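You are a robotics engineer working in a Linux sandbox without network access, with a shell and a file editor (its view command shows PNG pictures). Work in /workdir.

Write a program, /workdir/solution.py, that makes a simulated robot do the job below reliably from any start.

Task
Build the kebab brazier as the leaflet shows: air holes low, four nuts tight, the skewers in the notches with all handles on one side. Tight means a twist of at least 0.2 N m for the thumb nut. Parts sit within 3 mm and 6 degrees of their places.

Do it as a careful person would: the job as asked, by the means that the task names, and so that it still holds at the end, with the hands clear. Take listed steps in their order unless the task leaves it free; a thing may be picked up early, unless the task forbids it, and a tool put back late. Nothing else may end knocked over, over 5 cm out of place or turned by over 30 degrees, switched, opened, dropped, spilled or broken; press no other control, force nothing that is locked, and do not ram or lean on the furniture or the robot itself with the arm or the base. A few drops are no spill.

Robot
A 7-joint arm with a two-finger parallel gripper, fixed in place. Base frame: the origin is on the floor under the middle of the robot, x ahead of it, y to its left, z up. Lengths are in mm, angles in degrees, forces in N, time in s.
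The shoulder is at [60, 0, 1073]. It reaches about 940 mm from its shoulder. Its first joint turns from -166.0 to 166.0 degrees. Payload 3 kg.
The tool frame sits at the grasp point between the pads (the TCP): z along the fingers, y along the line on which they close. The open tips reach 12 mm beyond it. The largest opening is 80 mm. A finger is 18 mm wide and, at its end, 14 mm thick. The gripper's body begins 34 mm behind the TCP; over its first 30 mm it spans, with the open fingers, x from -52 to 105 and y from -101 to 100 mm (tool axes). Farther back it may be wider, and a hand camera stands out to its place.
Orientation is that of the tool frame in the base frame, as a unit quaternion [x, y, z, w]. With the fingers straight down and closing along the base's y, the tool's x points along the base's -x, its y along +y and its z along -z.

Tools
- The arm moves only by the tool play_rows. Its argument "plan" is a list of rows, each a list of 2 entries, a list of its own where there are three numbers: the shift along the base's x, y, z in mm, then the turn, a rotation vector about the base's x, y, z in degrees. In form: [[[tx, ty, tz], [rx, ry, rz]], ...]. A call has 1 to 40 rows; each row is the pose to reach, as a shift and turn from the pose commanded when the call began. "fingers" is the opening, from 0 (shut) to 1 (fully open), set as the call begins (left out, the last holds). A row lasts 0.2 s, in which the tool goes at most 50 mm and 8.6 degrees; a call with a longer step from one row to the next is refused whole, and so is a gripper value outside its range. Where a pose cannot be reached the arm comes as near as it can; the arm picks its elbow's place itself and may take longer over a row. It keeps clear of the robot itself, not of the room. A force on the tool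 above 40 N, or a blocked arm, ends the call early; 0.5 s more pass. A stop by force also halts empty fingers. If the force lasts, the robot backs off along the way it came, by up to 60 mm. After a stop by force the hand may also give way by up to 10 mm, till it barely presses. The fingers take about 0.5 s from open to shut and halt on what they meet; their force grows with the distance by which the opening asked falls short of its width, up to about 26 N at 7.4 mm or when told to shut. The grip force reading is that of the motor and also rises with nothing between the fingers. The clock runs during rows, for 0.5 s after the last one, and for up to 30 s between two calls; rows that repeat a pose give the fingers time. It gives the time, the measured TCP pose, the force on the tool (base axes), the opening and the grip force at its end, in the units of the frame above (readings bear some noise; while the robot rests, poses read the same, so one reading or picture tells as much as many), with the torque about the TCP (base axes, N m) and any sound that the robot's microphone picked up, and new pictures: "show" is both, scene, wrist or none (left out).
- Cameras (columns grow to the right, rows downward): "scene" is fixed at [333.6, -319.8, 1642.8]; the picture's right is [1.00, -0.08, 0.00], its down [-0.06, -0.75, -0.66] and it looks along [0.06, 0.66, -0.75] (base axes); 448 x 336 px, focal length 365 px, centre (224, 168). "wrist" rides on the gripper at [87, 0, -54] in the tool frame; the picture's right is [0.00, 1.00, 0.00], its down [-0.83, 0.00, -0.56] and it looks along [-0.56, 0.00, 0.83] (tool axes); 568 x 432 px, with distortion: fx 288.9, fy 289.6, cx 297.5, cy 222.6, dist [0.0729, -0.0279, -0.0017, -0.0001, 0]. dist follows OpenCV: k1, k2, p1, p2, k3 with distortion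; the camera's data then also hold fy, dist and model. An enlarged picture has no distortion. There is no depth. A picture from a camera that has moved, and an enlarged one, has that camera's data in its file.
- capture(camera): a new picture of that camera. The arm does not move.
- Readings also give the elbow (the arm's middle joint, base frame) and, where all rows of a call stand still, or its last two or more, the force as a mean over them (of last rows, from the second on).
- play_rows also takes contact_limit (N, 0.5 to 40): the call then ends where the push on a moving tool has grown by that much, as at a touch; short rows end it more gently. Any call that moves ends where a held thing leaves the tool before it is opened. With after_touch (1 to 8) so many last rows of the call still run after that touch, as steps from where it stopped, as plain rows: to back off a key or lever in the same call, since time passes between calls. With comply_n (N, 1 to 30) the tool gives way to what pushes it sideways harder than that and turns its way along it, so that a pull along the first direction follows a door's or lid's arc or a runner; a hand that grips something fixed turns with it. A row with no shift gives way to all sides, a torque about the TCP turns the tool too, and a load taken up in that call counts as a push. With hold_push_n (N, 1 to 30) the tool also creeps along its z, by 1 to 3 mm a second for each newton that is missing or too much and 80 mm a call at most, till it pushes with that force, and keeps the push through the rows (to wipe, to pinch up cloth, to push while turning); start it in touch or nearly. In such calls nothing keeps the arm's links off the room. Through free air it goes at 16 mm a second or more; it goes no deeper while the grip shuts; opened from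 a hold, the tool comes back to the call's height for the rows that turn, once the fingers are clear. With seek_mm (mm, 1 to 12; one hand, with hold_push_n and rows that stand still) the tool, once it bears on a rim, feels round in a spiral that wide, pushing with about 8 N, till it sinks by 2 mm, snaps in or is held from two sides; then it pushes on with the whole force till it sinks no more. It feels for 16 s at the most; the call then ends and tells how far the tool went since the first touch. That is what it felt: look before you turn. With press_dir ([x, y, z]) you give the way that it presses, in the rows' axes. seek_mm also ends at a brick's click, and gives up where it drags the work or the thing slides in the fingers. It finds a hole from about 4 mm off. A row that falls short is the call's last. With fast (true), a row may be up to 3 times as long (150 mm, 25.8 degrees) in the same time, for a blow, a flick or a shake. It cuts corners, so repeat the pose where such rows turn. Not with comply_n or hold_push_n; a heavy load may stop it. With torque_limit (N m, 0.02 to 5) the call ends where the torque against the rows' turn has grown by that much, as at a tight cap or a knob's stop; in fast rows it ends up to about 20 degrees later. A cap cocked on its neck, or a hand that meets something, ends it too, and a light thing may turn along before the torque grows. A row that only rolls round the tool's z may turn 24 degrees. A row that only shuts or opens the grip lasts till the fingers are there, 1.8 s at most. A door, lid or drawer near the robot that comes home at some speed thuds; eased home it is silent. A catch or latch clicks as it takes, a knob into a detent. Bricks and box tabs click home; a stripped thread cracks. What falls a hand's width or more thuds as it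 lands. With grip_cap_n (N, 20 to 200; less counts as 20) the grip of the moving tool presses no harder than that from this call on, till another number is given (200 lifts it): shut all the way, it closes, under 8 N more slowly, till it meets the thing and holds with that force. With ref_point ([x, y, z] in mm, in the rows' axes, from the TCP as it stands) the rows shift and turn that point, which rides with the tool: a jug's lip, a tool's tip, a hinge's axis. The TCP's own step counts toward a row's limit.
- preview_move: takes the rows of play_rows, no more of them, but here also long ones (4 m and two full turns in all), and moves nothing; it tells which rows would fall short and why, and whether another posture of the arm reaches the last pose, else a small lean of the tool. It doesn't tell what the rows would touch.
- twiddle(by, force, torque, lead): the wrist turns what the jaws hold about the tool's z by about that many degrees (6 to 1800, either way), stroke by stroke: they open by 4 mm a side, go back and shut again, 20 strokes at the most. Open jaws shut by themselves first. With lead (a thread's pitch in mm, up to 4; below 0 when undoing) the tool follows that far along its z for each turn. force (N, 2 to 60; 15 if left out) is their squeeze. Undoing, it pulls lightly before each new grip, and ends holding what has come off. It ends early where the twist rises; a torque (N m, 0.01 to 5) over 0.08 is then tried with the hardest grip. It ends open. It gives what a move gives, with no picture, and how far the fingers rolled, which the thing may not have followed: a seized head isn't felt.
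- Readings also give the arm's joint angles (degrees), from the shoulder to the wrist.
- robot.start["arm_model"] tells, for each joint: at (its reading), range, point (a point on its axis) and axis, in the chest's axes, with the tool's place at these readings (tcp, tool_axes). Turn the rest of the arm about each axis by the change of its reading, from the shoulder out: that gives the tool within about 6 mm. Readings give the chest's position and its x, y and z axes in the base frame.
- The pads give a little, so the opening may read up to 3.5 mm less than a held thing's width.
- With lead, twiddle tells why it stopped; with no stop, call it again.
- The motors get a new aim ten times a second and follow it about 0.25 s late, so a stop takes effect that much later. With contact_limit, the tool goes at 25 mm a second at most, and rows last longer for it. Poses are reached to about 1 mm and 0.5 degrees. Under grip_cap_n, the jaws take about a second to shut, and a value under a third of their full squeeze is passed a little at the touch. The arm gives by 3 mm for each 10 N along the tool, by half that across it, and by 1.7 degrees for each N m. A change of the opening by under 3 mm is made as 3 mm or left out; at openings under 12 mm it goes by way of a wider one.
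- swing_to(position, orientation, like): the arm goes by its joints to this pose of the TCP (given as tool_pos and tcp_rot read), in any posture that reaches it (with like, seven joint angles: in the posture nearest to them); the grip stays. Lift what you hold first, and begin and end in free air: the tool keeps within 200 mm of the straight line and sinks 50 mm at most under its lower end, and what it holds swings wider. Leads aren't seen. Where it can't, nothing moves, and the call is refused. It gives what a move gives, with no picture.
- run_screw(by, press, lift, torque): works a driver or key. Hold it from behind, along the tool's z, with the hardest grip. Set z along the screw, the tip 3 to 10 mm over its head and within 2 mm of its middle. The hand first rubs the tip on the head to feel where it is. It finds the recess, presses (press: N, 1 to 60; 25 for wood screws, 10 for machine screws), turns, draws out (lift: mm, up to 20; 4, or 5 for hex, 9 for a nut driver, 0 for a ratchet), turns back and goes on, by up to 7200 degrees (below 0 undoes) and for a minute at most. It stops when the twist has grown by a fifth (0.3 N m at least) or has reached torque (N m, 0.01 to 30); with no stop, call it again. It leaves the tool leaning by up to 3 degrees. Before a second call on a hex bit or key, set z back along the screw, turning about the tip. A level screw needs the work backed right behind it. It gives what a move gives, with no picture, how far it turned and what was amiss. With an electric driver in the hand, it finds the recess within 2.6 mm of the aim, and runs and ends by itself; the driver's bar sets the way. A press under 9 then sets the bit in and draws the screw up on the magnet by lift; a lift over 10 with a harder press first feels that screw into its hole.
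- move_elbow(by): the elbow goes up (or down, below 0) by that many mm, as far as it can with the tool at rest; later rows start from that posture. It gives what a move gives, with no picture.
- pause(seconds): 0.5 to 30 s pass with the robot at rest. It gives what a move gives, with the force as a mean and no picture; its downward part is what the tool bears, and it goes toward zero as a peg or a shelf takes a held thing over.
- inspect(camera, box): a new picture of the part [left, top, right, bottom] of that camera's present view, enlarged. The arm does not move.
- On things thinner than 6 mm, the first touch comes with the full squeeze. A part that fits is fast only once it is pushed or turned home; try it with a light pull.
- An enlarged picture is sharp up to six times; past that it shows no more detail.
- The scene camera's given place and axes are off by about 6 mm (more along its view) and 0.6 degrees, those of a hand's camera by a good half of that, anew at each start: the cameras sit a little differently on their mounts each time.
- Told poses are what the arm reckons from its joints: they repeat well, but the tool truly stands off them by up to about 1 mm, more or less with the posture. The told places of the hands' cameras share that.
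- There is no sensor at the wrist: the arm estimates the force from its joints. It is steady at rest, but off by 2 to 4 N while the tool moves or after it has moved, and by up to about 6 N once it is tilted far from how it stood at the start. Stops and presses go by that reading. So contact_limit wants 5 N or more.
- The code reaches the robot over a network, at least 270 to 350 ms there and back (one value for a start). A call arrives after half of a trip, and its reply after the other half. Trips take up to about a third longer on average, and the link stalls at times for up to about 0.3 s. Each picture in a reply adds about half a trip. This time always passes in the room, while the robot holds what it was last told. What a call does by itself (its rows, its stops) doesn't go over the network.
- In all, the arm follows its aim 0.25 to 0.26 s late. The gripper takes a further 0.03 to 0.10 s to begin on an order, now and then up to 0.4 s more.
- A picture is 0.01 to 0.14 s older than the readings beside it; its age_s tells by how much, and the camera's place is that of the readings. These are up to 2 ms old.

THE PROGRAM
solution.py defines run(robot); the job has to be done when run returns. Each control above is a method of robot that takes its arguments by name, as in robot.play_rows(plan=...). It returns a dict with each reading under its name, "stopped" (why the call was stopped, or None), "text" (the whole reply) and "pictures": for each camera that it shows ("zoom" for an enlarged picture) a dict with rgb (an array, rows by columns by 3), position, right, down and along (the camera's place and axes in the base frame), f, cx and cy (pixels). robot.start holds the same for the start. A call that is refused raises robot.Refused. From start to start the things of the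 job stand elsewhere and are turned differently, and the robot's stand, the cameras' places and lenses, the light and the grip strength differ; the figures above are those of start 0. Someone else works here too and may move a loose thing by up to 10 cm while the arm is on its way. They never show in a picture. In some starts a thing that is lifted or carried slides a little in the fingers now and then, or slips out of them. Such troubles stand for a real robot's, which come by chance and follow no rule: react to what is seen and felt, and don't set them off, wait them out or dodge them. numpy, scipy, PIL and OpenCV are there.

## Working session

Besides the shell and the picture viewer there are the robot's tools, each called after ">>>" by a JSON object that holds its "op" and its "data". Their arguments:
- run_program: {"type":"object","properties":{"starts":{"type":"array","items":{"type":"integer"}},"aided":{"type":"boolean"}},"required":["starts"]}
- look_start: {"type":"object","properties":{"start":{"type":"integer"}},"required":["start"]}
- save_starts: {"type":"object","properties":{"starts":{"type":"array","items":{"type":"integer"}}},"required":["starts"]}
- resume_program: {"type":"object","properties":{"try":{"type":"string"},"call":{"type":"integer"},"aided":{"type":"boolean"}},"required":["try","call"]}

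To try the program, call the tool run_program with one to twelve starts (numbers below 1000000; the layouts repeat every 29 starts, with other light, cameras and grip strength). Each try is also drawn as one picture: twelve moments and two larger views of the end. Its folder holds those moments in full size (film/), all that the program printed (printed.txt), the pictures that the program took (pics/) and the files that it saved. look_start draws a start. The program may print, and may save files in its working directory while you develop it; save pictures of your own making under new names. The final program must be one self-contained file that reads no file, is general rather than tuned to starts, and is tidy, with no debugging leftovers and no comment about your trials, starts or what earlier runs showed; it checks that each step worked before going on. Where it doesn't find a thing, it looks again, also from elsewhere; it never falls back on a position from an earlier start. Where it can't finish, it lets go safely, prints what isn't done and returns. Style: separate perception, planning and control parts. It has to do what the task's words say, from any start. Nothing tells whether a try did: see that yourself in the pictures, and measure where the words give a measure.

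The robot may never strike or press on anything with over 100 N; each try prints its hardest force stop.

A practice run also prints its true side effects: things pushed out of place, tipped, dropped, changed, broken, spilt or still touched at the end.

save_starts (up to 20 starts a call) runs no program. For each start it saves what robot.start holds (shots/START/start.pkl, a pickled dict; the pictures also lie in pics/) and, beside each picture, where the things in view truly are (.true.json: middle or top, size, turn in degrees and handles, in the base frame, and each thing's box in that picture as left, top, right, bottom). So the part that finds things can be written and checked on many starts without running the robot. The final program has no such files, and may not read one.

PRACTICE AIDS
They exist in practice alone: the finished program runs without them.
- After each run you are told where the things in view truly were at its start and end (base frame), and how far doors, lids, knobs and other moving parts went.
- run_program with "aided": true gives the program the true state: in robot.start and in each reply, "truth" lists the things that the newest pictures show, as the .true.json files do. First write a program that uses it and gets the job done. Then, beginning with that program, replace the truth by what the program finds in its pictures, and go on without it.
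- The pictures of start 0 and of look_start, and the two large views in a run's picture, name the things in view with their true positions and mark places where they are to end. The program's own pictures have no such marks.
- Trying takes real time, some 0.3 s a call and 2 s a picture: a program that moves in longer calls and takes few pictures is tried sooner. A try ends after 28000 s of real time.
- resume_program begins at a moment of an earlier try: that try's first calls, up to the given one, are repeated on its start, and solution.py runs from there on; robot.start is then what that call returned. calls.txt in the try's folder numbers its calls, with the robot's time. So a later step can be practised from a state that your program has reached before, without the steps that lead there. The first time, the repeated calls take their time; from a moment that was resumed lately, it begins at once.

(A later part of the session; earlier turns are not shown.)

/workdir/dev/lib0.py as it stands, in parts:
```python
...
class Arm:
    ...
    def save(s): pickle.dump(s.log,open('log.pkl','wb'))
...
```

>>> {"op": "run_program", "data": {"starts": [339,312,313,314,315,317,318,290,291,292], "aided": false}}

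```text
start 339: the program ran to its end; ended at 1516 s after 573 calls; force stops 0; side effects: none; picture: runs/068_start339/film.png
truly, at the start (base frame, mm): corner post middle [271.0, 325.0, 771.0], turned 154.0 degrees; corner post middle [413.0, 211.0, 771.0], turned -109.0 degrees; corner post middle [308.0, 391.0, 771.0], turned 18.0 degrees; corner post middle [397.0, 652.0, 771.0], turned 43.0 degrees; long plate middle [269.0, 749.0, 775.0], turned -32.0 degrees; short plate middle [193.0, 748.0, 775.0], turned -32.0 degrees; notched rail middle [95.0, 509.0, 749.0], turned -41.0 degrees; long plate middle [292.0, 785.0, 775.0], turned -32.0 degrees; short plate middle [301.0, 680.0, 775.0], turned -32.0 degrees; notched rail middle [91.0, 588.0, 749.0], turned -47.0 degrees; coal grate middle [162.0, 643.0, 766.0], turned -42.0 degrees; short skewer middle [625.0, 351.0, 764.0], turned -50.0 degrees; short skewer middle [716.0, 358.0, 765.0], turned 129.0 degrees; short skewer middle [537.0, 118.0, 746.0], turned -130.0 degrees; short skewer middle [773.0, 97.0, 746.0], turned -51.0 degrees; short skewer middle [737.0, 216.0, 764.0], turned -50.0 degrees
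truly, at the end (base frame, mm): corner post middle [331.0, 493.0, 789.0], turned -45.0 degrees; corner post middle [494.0, 330.0, 789.0], turned -135.0 degrees; corner post middle [572.0, 408.0, 789.0], turned -135.0 degrees; corner post middle [408.0, 571.0, 789.0], turned 45.0 degrees; long plate middle [412.0, 412.0, 788.0], turned -45.0 degrees; short plate middle [370.0, 532.0, 788.0], turned 45.0 degrees; notched rail middle [489.0, 490.0, 829.0], turned -45.0 degrees; long plate middle [489.0, 489.0, 788.0], turned -45.0 degrees; short plate middle [533.0, 370.0, 788.0], turned -135.0 degrees; notched rail middle [412.0, 411.0, 829.0], turned -45.0 degrees; coal grate middle [451.0, 451.0, 784.0], turned -45.0 degrees; short skewer middle [460.0, 407.0, 829.0], turned -45.0 degrees; short skewer middle [434.0, 435.0, 829.0], turned -44.0 degrees; short skewer middle [406.0, 460.0, 829.0], turned -44.0 degrees; short skewer middle [487.0, 380.0, 829.0], turned -44.0 degrees; short skewer middle [380.0, 488.0, 829.0], turned -45.0 degrees

start 312: the program ran to its end; ended at 1734 s after 614 calls; force stops 0; side effects: none; picture: runs/068_start312/film.png
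truly, at the start (base frame, mm): corner post middle [368.0, 243.0, 771.0], turned -116.0 degrees; corner post middle [452.0, 257.0, 771.0], turned -152.0 degrees; corner post middle [629.0, 456.0, 771.0], turned 146.0 degrees; corner post middle [402.0, 309.0, 771.0], turned 140.0 degrees; long plate middle [405.0, 599.0, 775.0], turned -28.0 degrees; short plate middle [328.0, 592.0, 775.0], turned -28.0 degrees; notched rail middle [156.0, 437.0, 749.0], turned -41.0 degrees; long plate middle [424.0, 636.0, 775.0], turned -28.0 degrees; short plate middle [441.0, 532.0, 775.0], turned -28.0 degrees; notched rail middle [237.0, 442.0, 749.0], turned -48.0 degrees; coal grate middle [289.0, 502.0, 766.0], turned -46.0 degrees; short skewer middle [696.0, 224.0, 746.0], turned -45.0 degrees; short skewer middle [740.0, 148.0, 764.0], turned -54.0 degrees; short skewer middle [865.0, 26.0, 746.0], turned 134.0 degrees; short skewer middle [820.0, 129.0, 764.0], turned 144.0 degrees; short skewer middle [838.0, 79.0, 764.0], turned -45.0 degrees
truly, at the end (base frame, mm): corner post middle [435.0, 387.0, 789.0], turned -45.0 degrees; corner post middle [598.0, 224.0, 789.0], turned 135.0 degrees; corner post middle [676.0, 302.0, 789.0], turned 135.0 degrees; corner post middle [513.0, 465.0, 789.0], turned 134.0 degrees; long plate middle [517.0, 306.0, 788.0], turned -45.0 degrees; short plate middle [474.0, 426.0, 788.0], turned 45.0 degrees; notched rail middle [517.0, 305.0, 829.0], turned -45.0 degrees; long plate middle [594.0, 383.0, 788.0], turned -45.0 degrees; short plate middle [638.0, 264.0, 788.0], turned 45.0 degrees; notched rail middle [595.0, 383.0, 829.0], turned -45.0 degrees; coal grate middle [556.0, 344.0, 784.0], turned -45.0 degrees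; short skewer middle [594.0, 276.0, 829.0], turned -45.0 degrees; short skewer middle [487.0, 382.0, 829.0], turned -45.0 degrees; short skewer middle [566.0, 302.0, 829.0], turned -45.0 degrees; short skewer middle [541.0, 328.0, 829.0], turned -45.0 degrees; short skewer middle [515.0, 355.0, 829.0], turned -45.0 degrees

start 313: the program ran to its end; ended at 1732 s after 604 calls; force stops 0; side effects: none; picture: runs/068_start313/film.png
truly, at the start (base frame, mm): corner post middle [471.0, 201.0, 771.0], turned -179.0 degrees; corner post middle [400.0, 282.0, 771.0], turned -105.0 degrees; corner post middle [616.0, 522.0, 771.0], turned -152.0 degrees; corner post middle [541.0, 219.0, 771.0], turned -151.0 degrees; long plate middle [430.0, 686.0, 775.0], turned -39.0 degrees; short plate middle [354.0, 694.0, 775.0], turned -39.0 degrees; notched rail middle [173.0, 474.0, 749.0], turned -49.0 degrees; long plate middle [457.0, 719.0, 775.0], turned -39.0 degrees; short plate middle [453.0, 613.0, 775.0], turned -39.0 degrees; notched rail middle [184.0, 561.0, 749.0], turned -45.0 degrees; coal grate middle [273.0, 588.0, 766.0], turned -41.0 degrees; short skewer middle [417.0, 351.0, 746.0], turned -144.0 degrees; short skewer middle [661.0, 73.0, 746.0], turned 48.0 degrees; short skewer middle [815.0, 231.0, 764.0], turned 125.0 degrees; short skewer middle [878.0, 91.0, 746.0], turned 122.0 degrees; short skewer middle [813.0, 173.0, 764.0], turned -55.0 degrees
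truly, at the end (base frame, mm): corner post middle [600.0, 296.0, 789.0], turned -45.0 degrees; corner post middle [436.0, 458.0, 789.0], turned -136.0 degrees; corner post middle [515.0, 536.0, 789.0], turned 45.0 degrees; corner post middle [677.0, 374.0, 789.0], turned 135.0 degrees; long plate middle [517.0, 376.0, 788.0], turned -44.0 degrees; short plate middle [476.0, 498.0, 788.0], turned -135.0 degrees; notched rail middle [595.0, 456.0, 829.0], turned -45.0 degrees; long plate middle [595.0, 455.0, 788.0], turned -45.0 degrees; short plate middle [639.0, 335.0, 788.0], turned 45.0 degrees; notched rail middle [518.0, 378.0, 829.0], turned -45.0 degrees; coal grate middle [557.0, 416.0, 784.0], turned 135.0 degrees; short skewer middle [485.0, 454.0, 829.0], turned -45.0 degrees; short skewer middle [567.0, 374.0, 829.0], turned -45.0 degrees; short skewer middle [540.0, 399.0, 829.0], turned -45.0 degrees; short skewer middle [512.0, 427.0, 829.0], turned -45.0 degrees; short skewer middle [594.0, 345.0, 829.0], turned -45.0 degrees

start 314: the program ran to its end; ended at 1948 s after 774 calls; force stops 0; side effects: none; picture: runs/068_start314/film.png
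truly, at the start (base frame, mm): corner post middle [418.0, 235.0, 771.0], turned 92.0 degrees; corner post middle [457.0, 291.0, 771.0], turned 145.0 degrees; corner post middle [417.0, 513.0, 771.0], turned 2.0 degrees; corner post middle [336.0, 397.0, 771.0], turned 77.0 degrees; long plate middle [322.0, 634.0, 775.0], turned -44.0 degrees; short plate middle [247.0, 649.0, 775.0], turned -44.0 degrees; notched rail middle [193.0, 364.0, 749.0], turned -46.0 degrees; long plate middle [351.0, 664.0, 775.0], turned -44.0 degrees; short plate middle [338.0, 560.0, 775.0], turned -44.0 degrees; notched rail middle [141.0, 497.0, 749.0], turned 141.0 degrees; coal grate middle [240.0, 545.0, 766.0], turned -45.0 degrees; short skewer middle [664.0, 180.0, 764.0], turned -41.0 degrees; short skewer middle [698.0, 151.0, 764.0], turned -41.0 degrees; short skewer middle [731.0, 122.0, 764.0], turned -41.0 degrees; short skewer middle [764.0, 93.0, 764.0], turned -41.0 degrees; short skewer middle [784.0, 12.0, 757.0], turned -28.0 degrees
truly, at the end (base frame, mm): corner post middle [564.0, 261.0, 789.0], turned -45.0 degrees; corner post middle [642.0, 338.0, 789.0], turned -134.0 degrees; corner post middle [479.0, 501.0, 789.0], turned 135.0 degrees; corner post middle [401.0, 423.0, 789.0], turned 45.0 degrees; long plate middle [483.0, 343.0, 788.0], turned -45.0 degrees; short plate middle [439.0, 462.0, 788.0], turned 45.0 degrees; notched rail middle [561.0, 419.0, 829.0], turned -45.0 degrees; long plate middle [561.0, 420.0, 788.0], turned -45.0 degrees; short plate middle [604.0, 300.0, 788.0], turned -135.0 degrees; notched rail middle [483.0, 341.0, 829.0], turned 135.0 degrees; coal grate middle [521.0, 381.0, 784.0], turned -45.0 degrees; short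 skewer middle [451.0, 418.0, 829.0], turned -45.0 degrees; short skewer middle [478.0, 391.0, 829.0], turned -45.0 degrees; short skewer middle [505.0, 364.0, 829.0], turned -45.0 degrees; short skewer middle [532.0, 337.0, 829.0], turned -45.0 degrees; short skewer middle [560.0, 309.0, 829.0], turned 50.0 degrees

start 315: the program ran to its end; ended at 2089 s after 798 calls; force stops 0; side effects: none; picture: runs/068_start315/film.png
truly, at the start (base frame, mm): corner post middle [311.0, 410.0, 771.0], turned -169.0 degrees; corner post middle [484.0, 349.0, 771.0], turned 110.0 degrees; corner post middle [405.0, 301.0, 771.0], turned 62.0 degrees; corner post middle [442.0, 239.0, 771.0], turned -153.0 degrees; long plate middle [344.0, 784.0, 775.0], turned -40.0 degrees; short plate middle [268.0, 793.0, 775.0], turned -40.0 degrees; notched rail middle [106.0, 525.0, 749.0], turned -46.0 degrees; long plate middle [371.0, 816.0, 775.0], turned -40.0 degrees; short plate middle [365.0, 710.0, 775.0], turned -40.0 degrees; notched rail middle [134.0, 579.0, 749.0], turned 141.0 degrees; coal grate middle [224.0, 664.0, 766.0], turned -65.0 degrees; short skewer middle [736.0, 256.0, 764.0], turned 144.0 degrees; short skewer middle [578.0, 564.0, 746.0], turned 36.0 degrees; short skewer middle [825.0, 180.0, 746.0], turned -29.0 degrees; short skewer middle [632.0, 381.0, 746.0], turned -44.0 degrees; short skewer middle [751.0, 203.0, 764.0], turned -45.0 degrees
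truly, at the end (base frame, mm): corner post middle [444.0, 607.0, 789.0], turned 44.0 degrees; corner post middle [607.0, 444.0, 789.0], turned -44.0 degrees; corner post middle [366.0, 529.0, 789.0], turned 48.0 degrees; corner post middle [529.0, 366.0, 789.0], turned 133.0 degrees; long plate middle [448.0, 448.0, 788.0], turned 135.0 degrees; short plate middle [405.0, 569.0, 788.0], turned -135.0 degrees; notched rail middle [448.0, 447.0, 829.0], turned -45.0 degrees; long plate middle [525.0, 525.0, 788.0], turned -45.0 degrees; short plate middle [569.0, 406.0, 788.0], turned -135.0 degrees; notched rail middle [525.0, 525.0, 829.0], turned 135.0 degrees; coal grate middle [487.0, 486.0, 784.0], turned -45.0 degrees; short skewer middle [442.0, 496.0, 829.0], turned -45.0 degrees; short skewer middle [416.0, 524.0, 829.0], turned -45.0 degrees; short skewer middle [497.0, 444.0, 829.0], turned -45.0 degrees; short skewer middle [524.0, 418.0, 829.0], turned -45.0 degrees; short skewer middle [471.0, 470.0, 829.0], turned -45.0 degrees

start 317: the program ran to its end; ended at 1762 s after 607 calls; force stops 0; side effects: none; picture: runs/068_start317/film.png
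truly, at the start (base frame, mm): corner post middle [441.0, 460.0, 771.0], turned 52.0 degrees; corner post middle [638.0, 556.0, 771.0], turned 120.0 degrees; corner post middle [551.0, 280.0, 771.0], turned 131.0 degrees; corner post middle [410.0, 517.0, 771.0], turned 136.0 degrees; long plate middle [448.0, 717.0, 775.0], turned -48.0 degrees; short plate middle [374.0, 736.0, 775.0], turned -48.0 degrees; notched rail middle [236.0, 497.0, 749.0], turned -51.0 degrees; long plate middle [479.0, 745.0, 775.0], turned -48.0 degrees; short plate middle [460.0, 641.0, 775.0], turned -48.0 degrees; notched rail middle [252.0, 556.0, 749.0], turned -45.0 degrees; coal grate middle [321.0, 642.0, 766.0], turned -35.0 degrees; short skewer middle [746.0, 298.0, 764.0], turned -43.0 degrees; short skewer middle [622.0, 251.0, 746.0], turned 132.0 degrees; short skewer middle [877.0, 91.0, 746.0], turned -40.0 degrees; short skewer middle [843.0, 208.0, 764.0], turned -43.0 degrees; short skewer middle [876.0, 178.0, 764.0], turned -43.0 degrees
truly, at the end (base frame, mm): corner post middle [551.0, 572.0, 789.0], turned -46.0 degrees; corner post middle [712.0, 408.0, 789.0], turned -136.0 degrees; corner post middle [634.0, 330.0, 789.0], turned 45.0 degrees; corner post middle [472.0, 494.0, 789.0], turned 45.0 degrees; long plate middle [553.0, 413.0, 788.0], turned -46.0 degrees; short plate middle [511.0, 533.0, 788.0], turned 44.0 degrees; notched rail middle [553.0, 412.0, 829.0], turned -45.0 degrees; long plate middle [631.0, 489.0, 788.0], turned -46.0 degrees; short plate middle [673.0, 369.0, 788.0], turned -135.0 degrees; notched rail middle [630.0, 490.0, 829.0], turned -46.0 degrees; coal grate middle [592.0, 451.0, 784.0], turned -46.0 degrees;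 short skewer middle [576.0, 435.0, 829.0], turned -45.0 degrees; short skewer middle [626.0, 379.0, 829.0], turned -45.0 degrees; short skewer middle [601.0, 408.0, 829.0], turned -45.0 degrees; short skewer middle [522.0, 489.0, 829.0], turned -45.0 degrees; short skewer middle [548.0, 461.0, 829.0], turned -45.0 degrees

start 318: the program ran to its end; ended at 1919 s after 745 calls; force stops 0; side effects: none; picture: runs/068_start318/film.png
truly, at the start (base frame, mm): corner post middle [453.0, 320.0, 771.0], turned -23.0 degrees; corner post middle [418.0, 376.0, 771.0], turned 50.0 degrees; corner post middle [541.0, 606.0, 771.0], turned -143.0 degrees; corner post middle [353.0, 412.0, 771.0], turned -7.0 degrees; long plate middle [274.0, 785.0, 775.0], turned -33.0 degrees; short plate middle [197.0, 784.0, 775.0], turned -33.0 degrees; notched rail middle [103.0, 559.0, 749.0], turned -41.0 degrees; long plate middle [297.0, 820.0, 775.0], turned -33.0 degrees; short plate middle [305.0, 715.0, 775.0], turned -33.0 degrees; notched rail middle [164.0, 575.0, 749.0], turned -44.0 degrees; coal grate middle [237.0, 608.0, 766.0], turned -42.0 degrees; short skewer middle [648.0, 333.0, 764.0], turned -45.0 degrees; short skewer middle [679.0, 302.0, 764.0], turned -45.0 degrees; short skewer middle [710.0, 270.0, 764.0], turned -45.0 degrees; short skewer middle [595.0, 356.0, 746.0], turned 132.0 degrees; short skewer middle [823.0, 219.0, 758.0], turned 125.0 degrees
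truly, at the end (base frame, mm): corner post middle [529.0, 366.0, 789.0], turned -45.0 degrees; corner post middle [607.0, 444.0, 789.0], turned 135.0 degrees; corner post middle [442.0, 607.0, 789.0], turned 45.0 degrees; corner post middle [365.0, 529.0, 789.0], turned -135.0 degrees; long plate middle [447.0, 447.0, 788.0], turned -45.0 degrees; short plate middle [404.0, 568.0, 788.0], turned 45.0 degrees; notched rail middle [447.0, 447.0, 829.0], turned -45.0 degrees; long plate middle [525.0, 525.0, 788.0], turned -45.0 degrees; short plate middle [568.0, 406.0, 788.0], turned -135.0 degrees; notched rail middle [525.0, 524.0, 829.0], turned -45.0 degrees; coal grate middle [486.0, 487.0, 784.0], turned -45.0 degrees; short skewer middle [469.0, 470.0, 829.0], turned -45.0 degrees; short skewer middle [416.0, 523.0, 829.0], turned -45.0 degrees; short skewer middle [443.0, 496.0, 829.0], turned -45.0 degrees; short skewer middle [496.0, 444.0, 829.0], turned -45.0 degrees; short skewer middle [523.0, 416.0, 829.0], turned -45.0 degrees

start 290: the program ran to its end; ended at 1662 s after 591 calls; force stops 0; side effects: none; picture: runs/068_start290/film.png
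truly, at the start (base frame, mm): corner post middle [287.0, 336.0, 771.0], turned -158.0 degrees; corner post middle [423.0, 654.0, 771.0], turned -127.0 degrees; corner post middle [183.0, 349.0, 771.0], turned -143.0 degrees; corner post middle [464.0, 529.0, 771.0], turned 22.0 degrees; long plate middle [212.0, 778.0, 775.0], turned -50.0 degrees; short plate middle [138.0, 800.0, 775.0], turned -50.0 degrees; notched rail middle [4.0, 521.0, 749.0], turned -48.0 degrees; long plate middle [244.0, 805.0, 775.0], turned -50.0 degrees; short plate middle [221.0, 702.0, 775.0], turned -50.0 degrees; notched rail middle [51.0, 549.0, 749.0], turned -47.0 degrees; coal grate middle [103.0, 623.0, 766.0], turned -36.0 degrees; short skewer middle [498.0, 275.0, 764.0], turned -46.0 degrees; short skewer middle [696.0, 111.0, 746.0], turned -28.0 degrees; short skewer middle [592.0, 257.0, 764.0], turned -47.0 degrees; short skewer middle [623.0, 226.0, 764.0], turned -47.0 degrees; short skewer middle [653.0, 194.0, 764.0], turned -47.0 degrees
truly, at the end (base frame, mm): corner post middle [422.0, 331.0, 789.0], turned -135.0 degrees; corner post middle [337.0, 571.0, 789.0], turned 135.0 degrees; corner post middle [259.0, 494.0, 789.0], turned -135.0 degrees; corner post middle [499.0, 408.0, 789.0], turned 45.0 degrees; long plate middle [341.0, 412.0, 788.0], turned -45.0 degrees; short plate middle [298.0, 533.0, 788.0], turned 45.0 degrees; notched rail middle [340.0, 413.0, 829.0], turned -45.0 degrees; long plate middle [418.0, 489.0, 788.0], turned -45.0 degrees; short plate middle [461.0, 369.0, 788.0], turned 45.0 degrees; notched rail middle [419.0, 489.0, 829.0], turned -45.0 degrees; coal grate middle [380.0, 451.0, 784.0], turned -45.0 degrees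; short skewer middle [308.0, 489.0, 829.0], turned -46.0 degrees; short skewer middle [416.0, 382.0, 829.0], turned -46.0 degrees; short skewer middle [336.0, 461.0, 829.0], turned -45.0 degrees; short skewer middle [364.0, 435.0, 829.0], turned -45.0 degrees; short skewer middle [390.0, 407.0, 829.0], turned -45.0 degrees

start 291: the program ran to its end; ended at 1655 s after 577 calls; force stops 0; side effects: none; picture: runs/068_start291/film.png
truly, at the start (base frame, mm): corner post middle [561.0, 616.0, 771.0], turned -60.0 degrees; corner post middle [580.0, 106.0, 771.0], turned 66.0 degrees; corner post middle [512.0, 313.0, 771.0], turned -76.0 degrees; corner post middle [300.0, 449.0, 771.0], turned 48.0 degrees; long plate middle [393.0, 706.0, 775.0], turned -37.0 degrees; short plate middle [317.0, 710.0, 775.0], turned -37.0 degrees; notched rail middle [166.0, 485.0, 749.0], turned -47.0 degrees; long plate middle [418.0, 739.0, 775.0], turned -37.0 degrees; short plate middle [420.0, 634.0, 775.0], turned -37.0 degrees; notched rail middle [165.0, 557.0, 749.0], turned -46.0 degrees; coal grate middle [279.0, 588.0, 766.0], turned -52.0 degrees; short skewer middle [701.0, 279.0, 766.0], turned -37.0 degrees; short skewer middle [772.0, 278.0, 764.0], turned -36.0 degrees; short skewer middle [808.0, 252.0, 764.0], turned -36.0 degrees; short skewer middle [887.0, 102.0, 746.0], turned -56.0 degrees; short skewer middle [879.0, 201.0, 764.0], turned -36.0 degrees
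truly, at the end (base frame, mm): corner post middle [514.0, 536.0, 789.0], turned 134.0 degrees; corner post middle [599.0, 296.0, 789.0], turned 44.0 degrees; corner post middle [676.0, 373.0, 789.0], turned -136.0 degrees; corner post middle [437.0, 459.0, 789.0], turned 135.0 degrees; long plate middle [518.0, 378.0, 788.0], turned -45.0 degrees; short plate middle [476.0, 498.0, 788.0], turned -135.0 degrees; notched rail middle [595.0, 455.0, 829.0], turned -45.0 degrees; long plate middle [596.0, 455.0, 788.0], turned -45.0 degrees; short plate middle [638.0, 335.0, 788.0], turned -135.0 degrees; notched rail middle [517.0, 377.0, 829.0], turned -45.0 degrees; coal grate middle [557.0, 416.0, 784.0], turned -45.0 degrees; short skewer middle [539.0, 400.0, 829.0], turned -45.0 degrees; short skewer middle [487.0, 455.0, 829.0], turned -45.0 degrees; short skewer middle [514.0, 427.0, 829.0], turned -45.0 degrees; short skewer middle [593.0, 347.0, 829.0], turned -45.0 degrees; short skewer middle [568.0, 373.0, 829.0], turned -45.0 degrees

start 292: the program ran to its end; ended at 2293 s after 841 calls; force stops 0; side effects: none; picture: runs/068_start292/film.png
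truly, at the start (base frame, mm): corner post middle [446.0, 274.0, 771.0], turned -31.0 degrees; corner post middle [420.0, 316.0, 771.0], turned 107.0 degrees; corner post middle [413.0, 217.0, 771.0], turned -41.0 degrees; corner post middle [339.0, 395.0, 771.0], turned 25.0 degrees; long plate middle [339.0, 664.0, 775.0], turned -43.0 degrees; short plate middle [264.0, 677.0, 775.0], turned -43.0 degrees; notched rail middle [128.0, 460.0, 749.0], turned -53.0 degrees; long plate middle [368.0, 694.0, 775.0], turned -43.0 degrees; short plate middle [357.0, 589.0, 775.0], turned -43.0 degrees; notched rail middle [177.0, 498.0, 749.0], turned -45.0 degrees; coal grate middle [275.0, 541.0, 766.0], turned -52.0 degrees; short skewer middle [793.0, -17.0, 746.0], turned 126.0 degrees; short skewer middle [671.0, 216.0, 746.0], turned -19.0 degrees; short skewer middle [793.0, 204.0, 764.0], turned -50.0 degrees; short skewer middle [821.0, 170.0, 764.0], turned -50.0 degrees; short skewer middle [849.0, 136.0, 764.0], turned -50.0 degrees
truly, at the end (base frame, mm): corner post middle [479.0, 501.0, 789.0], turned 45.0 degrees; corner post middle [641.0, 338.0, 789.0], turned -135.0 degrees; corner post middle [563.0, 260.0, 789.0], turned 45.0 degrees; corner post middle [401.0, 423.0, 789.0], turned -135.0 degrees; long plate middle [482.0, 341.0, 788.0], turned -45.0 degrees; short plate middle [439.0, 462.0, 788.0], turned 45.0 degrees; notched rail middle [481.0, 341.0, 829.0], turned -45.0 degrees; long plate middle [560.0, 419.0, 788.0], turned -45.0 degrees; short plate middle [603.0, 299.0, 788.0], turned -135.0 degrees; notched rail middle [560.0, 418.0, 829.0], turned -45.0 degrees; coal grate middle [521.0, 380.0, 784.0], turned -45.0 degrees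; short skewer middle [555.0, 308.0, 829.0], turned -46.0 degrees; short skewer middle [450.0, 418.0, 829.0], turned -46.0 degrees; short skewer middle [478.0, 390.0, 829.0], turned -45.0 degrees; short skewer middle [505.0, 364.0, 829.0], turned -45.0 degrees; short skewer middle [531.0, 337.0, 829.0], turned -45.0 degrees
```

```bash
cd /workdir && for d in $(ls -d runs/* | tail -10); do echo "== $d: $(cat $d/printed.txt)"; done
```

```text
== runs/068_start290: 
== runs/068_start291: 
== runs/068_start292: 
== runs/068_start312: 
== runs/068_start313: 
== runs/068_start314: 
== runs/068_start315: 
== runs/068_start317: 
== runs/068_start318: 
== runs/068_start339: 
```

```bash
cd /workdir && grep -n "SKEWER_OFFSET" src/20_parts.py; sed -n 181,187p src/20_parts.py; cat > tmp/chk.py <<'E'
import numpy as np
D={339:([(331,493),(494,330),(572,408),(408,571)],[(460,407),(434,435),(406,460),(487,380),(380,488)],[(412,412),(370,532),(489,490),(489,489),(533,370),(412,411),(451,451)]),
312:([(435,387),(598,224),(676,302),(513,465)],[(594,276),(487,382),(566,302),(541,328),(515,355)],[(517,306),(474,426),(517,305),(594,383),(638,264),(595,383),(556,344)]),
313:([(600,296),(436,458),(515,536),(677,374)],[(485,454),(567,374),(540,399),(512,427),(594,345)],[(517,376),(476,498),(595,456),(595,455),(639,335),(518,378),(557,416)]),
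314:([(564,261),(642,338),(479,501),(401,423)],[(451,418),(478,391),(505,364),(532,337),(560,309)],[(483,343),(439,462),(561,419),(561,420),(604,300),(483,341),(521,381)]),
315:([(444,607),(607,444),(366,529),(529,366)],[(442,496),(416,524),(497,444),(524,418),(471,470)],[(448,448),(405,569),(448,447),(525,525),(569,406),(525,525),(487,486)]),
317:([(551,572),(712,408),(634,330),(472,494)],[(576,435),(626,379),(601,408),(522,489),(548,461)],[(553,413),(511,533),(553,412),(631,489),(673,369),(630,490),(592,451)]),
318:([(529,366),(607,444),(442,607),(365,529)],[(469,470),(416,523),(443,496),(496,444),(523,416)],[(447,447),(404,568),(447,447),(525,525),(568,406),(525,524),(486,487)]),
290:([(422,331),(337,571),(259,494),(499,408)],[(308,489),(416,382),(336,461),(364,435),(390,407)],[(341,412),(298,533),(340,413),(418,489),(461,369),(419,489),(380,451)]),
291:([(514,536),(599,296),(676,373),(437,459)],[(539,400),(487,455),(514,427),(593,347),(568,373)],[(518,378),(476,498),(595,455),(596,455),(638,335),(517,377),(557,416)]),
292:([(479,501),(641,338),(563,260),(401,423)],[(555,308),(450,418),(478,390),(505,364),(531,337)],[(482,341),(439,462),(481,341),(560,419),(603,299),(560,418),(521,380)])}
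for s,(P,S,O) in D.items():
    P=np.array(P,float); c=P.mean(0); u=np.array([1,-1])/2**.5; u=(np.sign((P-c)@u)[:,None]*(P-c)).sum(0); u/=np.linalg.norm(u); v=np.array([-u[1],u[0]])
    L=lambda Q:np.c_[(np.array(Q)-c)@u,(np.array(Q)-c)@v]
    s_=L(S); s_=s_[np.argsort(s_[:,0])]; seats=np.array([(0,55),(0,-55),(115,0),(-115,0),(0,0)])
    print(s,'along-notch err',(s_[:,0]-38*np.arange(-2,3)).round(1),'lengthwise',s_[:,1].round(1),'others max',max(np.linalg.norm(seats-o,axis=1).min() for o in L(O)).round(1))
E
python3 tmp/chk.py; python3 - <<'E'
from PIL import Image, ImageDraw
import glob
S=[339,312,313,314,315,317,318,290,291,292]
im=Image.new('RGB',(4*440,3*335))
for i,s in enumerate(S):
    F=sorted(glob.glob(f'/workdir/runs/068_start{s}/pics/*_wrist.png'),key=lambda g:int(g.split('/')[-1].split('_')[0]))
    p=Image.open(F[-2]).convert('RGB').resize((440,335)); ImageDraw.Draw(p).text((4,4),str(s),fill=(255,0,0)); im.paste(p,((i%4)*440,(i//4)*335))
    if s==314:
        for k,j in ((10,-3),(11,-1)):
            p=Image.open(F[j]).convert('RGB').resize((440,335)); ImageDraw.Draw(p).text((4,4),'314',fill=(255,0,0)); im.paste(p,((k%4)*440,(k//4)*335))
im.save('/workdir/tmp/m2.png')
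E
cmp solution.py runs/068_start292/solution.py && echo same
```

```text
180:SKEWER_OFFSET = 24.0
187:         SKEWER: [level_pose(NOTCH_PITCH * notch, -SKEWER_OFFSET, POST_TOP + 9, 90) for notch in range(-2, 3)]}
SEATS = {POST: [shift(ROD_X * x, ROD_Y * y, FLOOR) for x, y in CORNERS],
         LONG_PLATE: [shift(0, y, FLOOR) for y in both(ROD_Y)],
         SHORT_PLATE: [level_pose(x, 0, FLOOR, 90) for x in both(ROD_X)],
         GRATE: [shift(0, 0, FLOOR)],
         RAIL: [shift(0, y, POST_TOP) for y in both(ROD_Y)],
         NUT: [shift(ROD_X * x, ROD_Y * y, POST_TOP + 6) for x, y in CORNERS],
         SKEWER: [level_pose(NOTCH_PITCH * notch, -SKEWER_OFFSET, POST_TOP + 9, 90) for notch in range(-2, 3)]}
339 along-notch err [-0.9 -0.8 -1.3 -1.1 -0.9] lengthwise [-23.7 -25.2 -23.2 -24.6 -24.7] others max 1.2
312 along-notch err [ 1.   1.9  1.4 -0.5 -0.3] lengthwise [-21.9 -21.2 -21.9 -22.6 -21.2] others max 1.4
313 along-notch err [-1.9 -1.7 -0.1 -1.3  0.3] lengthwise [-23.8 -23.9 -24.  -22.7 -24.3] others max 1.6
314 along-notch err [-0.2 -0.   0.1  0.3  1.9] lengthwise [-23.4 -23.5 -23.5 -23.6 -23.6] others max 1.2
315 along-notch err [-0.4 -0.2  0.7 -0.5 -1. ] lengthwise [-23.3 -24.7 -22.6 -22.6 -21.9] others max 1.4
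317 along-notch err [-0.4 -0.2 -0.  -1.2 -1. ] lengthwise [-23.4 -24.5 -22.8 -23.9 -26.5] others max 1.5
318 along-notch err [ 0.8  0.9 -0.3 -0.8  0.1] lengthwise [-23.2 -23.3 -23.5 -23.  -23.9] others max 1.7
290 along-notch err [-1.2  0.4  0.6  0.8 -1.2] lengthwise [-23.6 -23.6 -22.1 -23.5 -22.7] others max 1.2
291 along-notch err [-0.7  0.2 -1.   0.6 -1.3] lengthwise [-21.8 -22.4 -23.7 -22.2 -22.8] others max 0.9
292 along-notch err [-0.6  0.9  0.4 -0.1 -0.6] lengthwise [-23.9 -23.8 -23.  -23.6 -27. ] others max 1.3
same
```

View /workdir/tmp/m2.png

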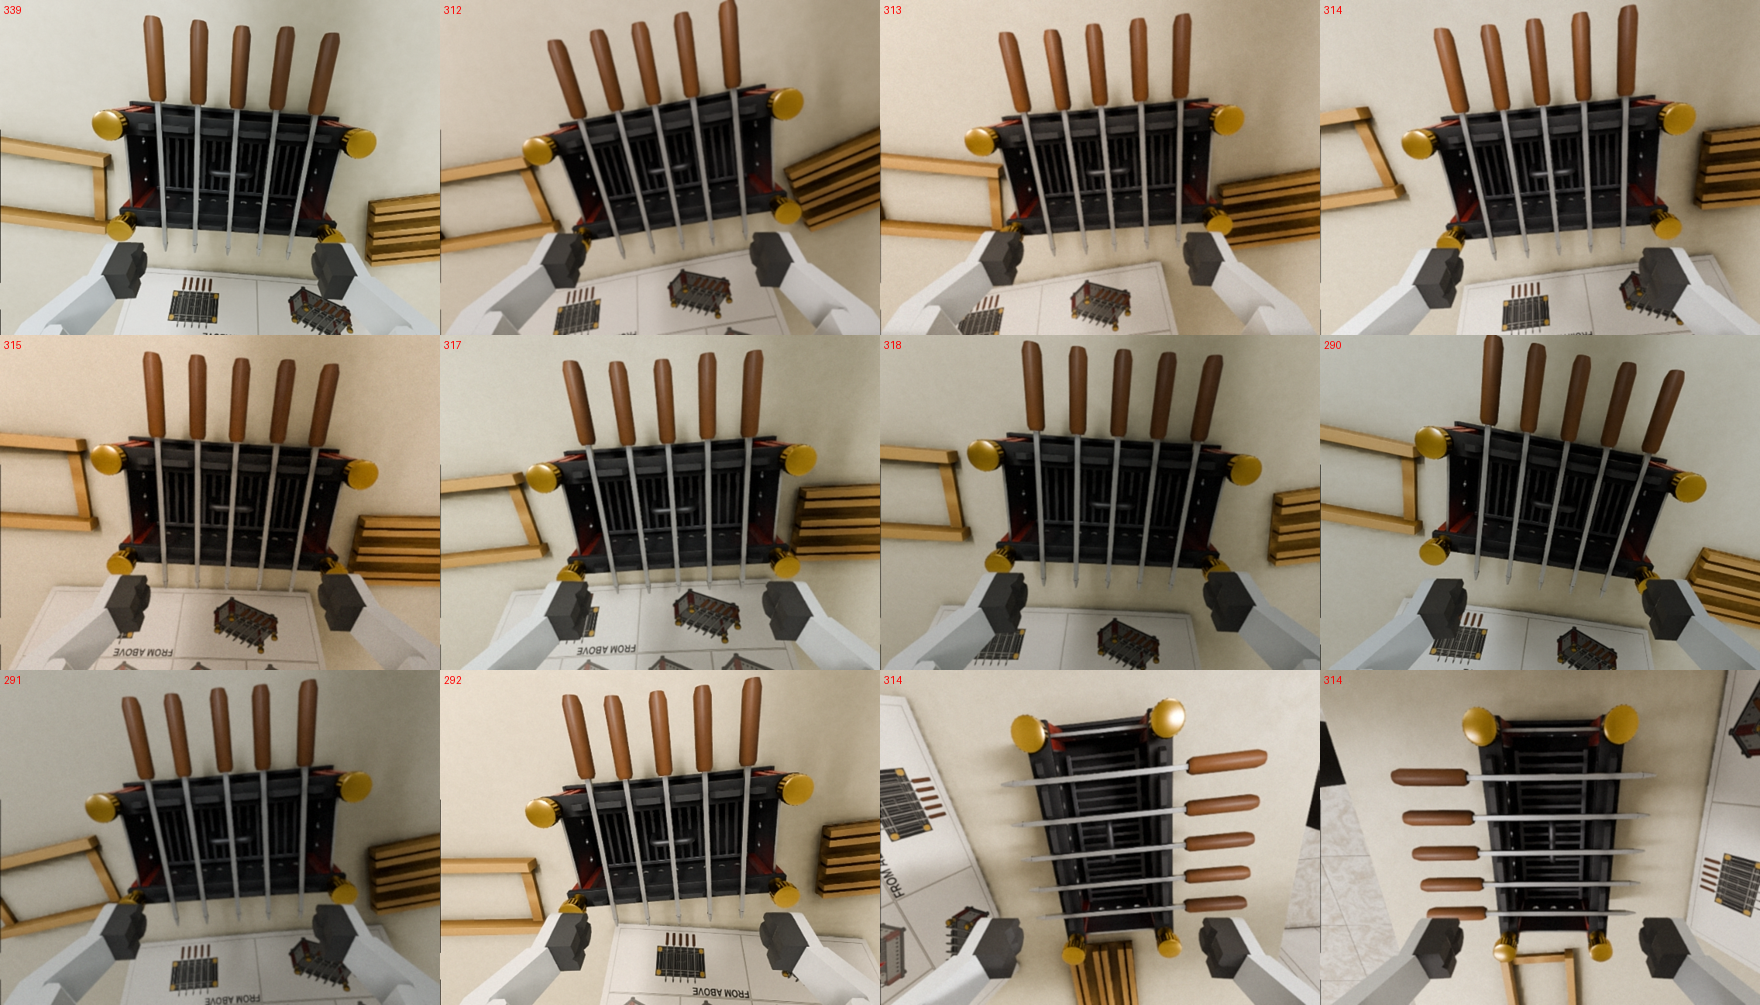

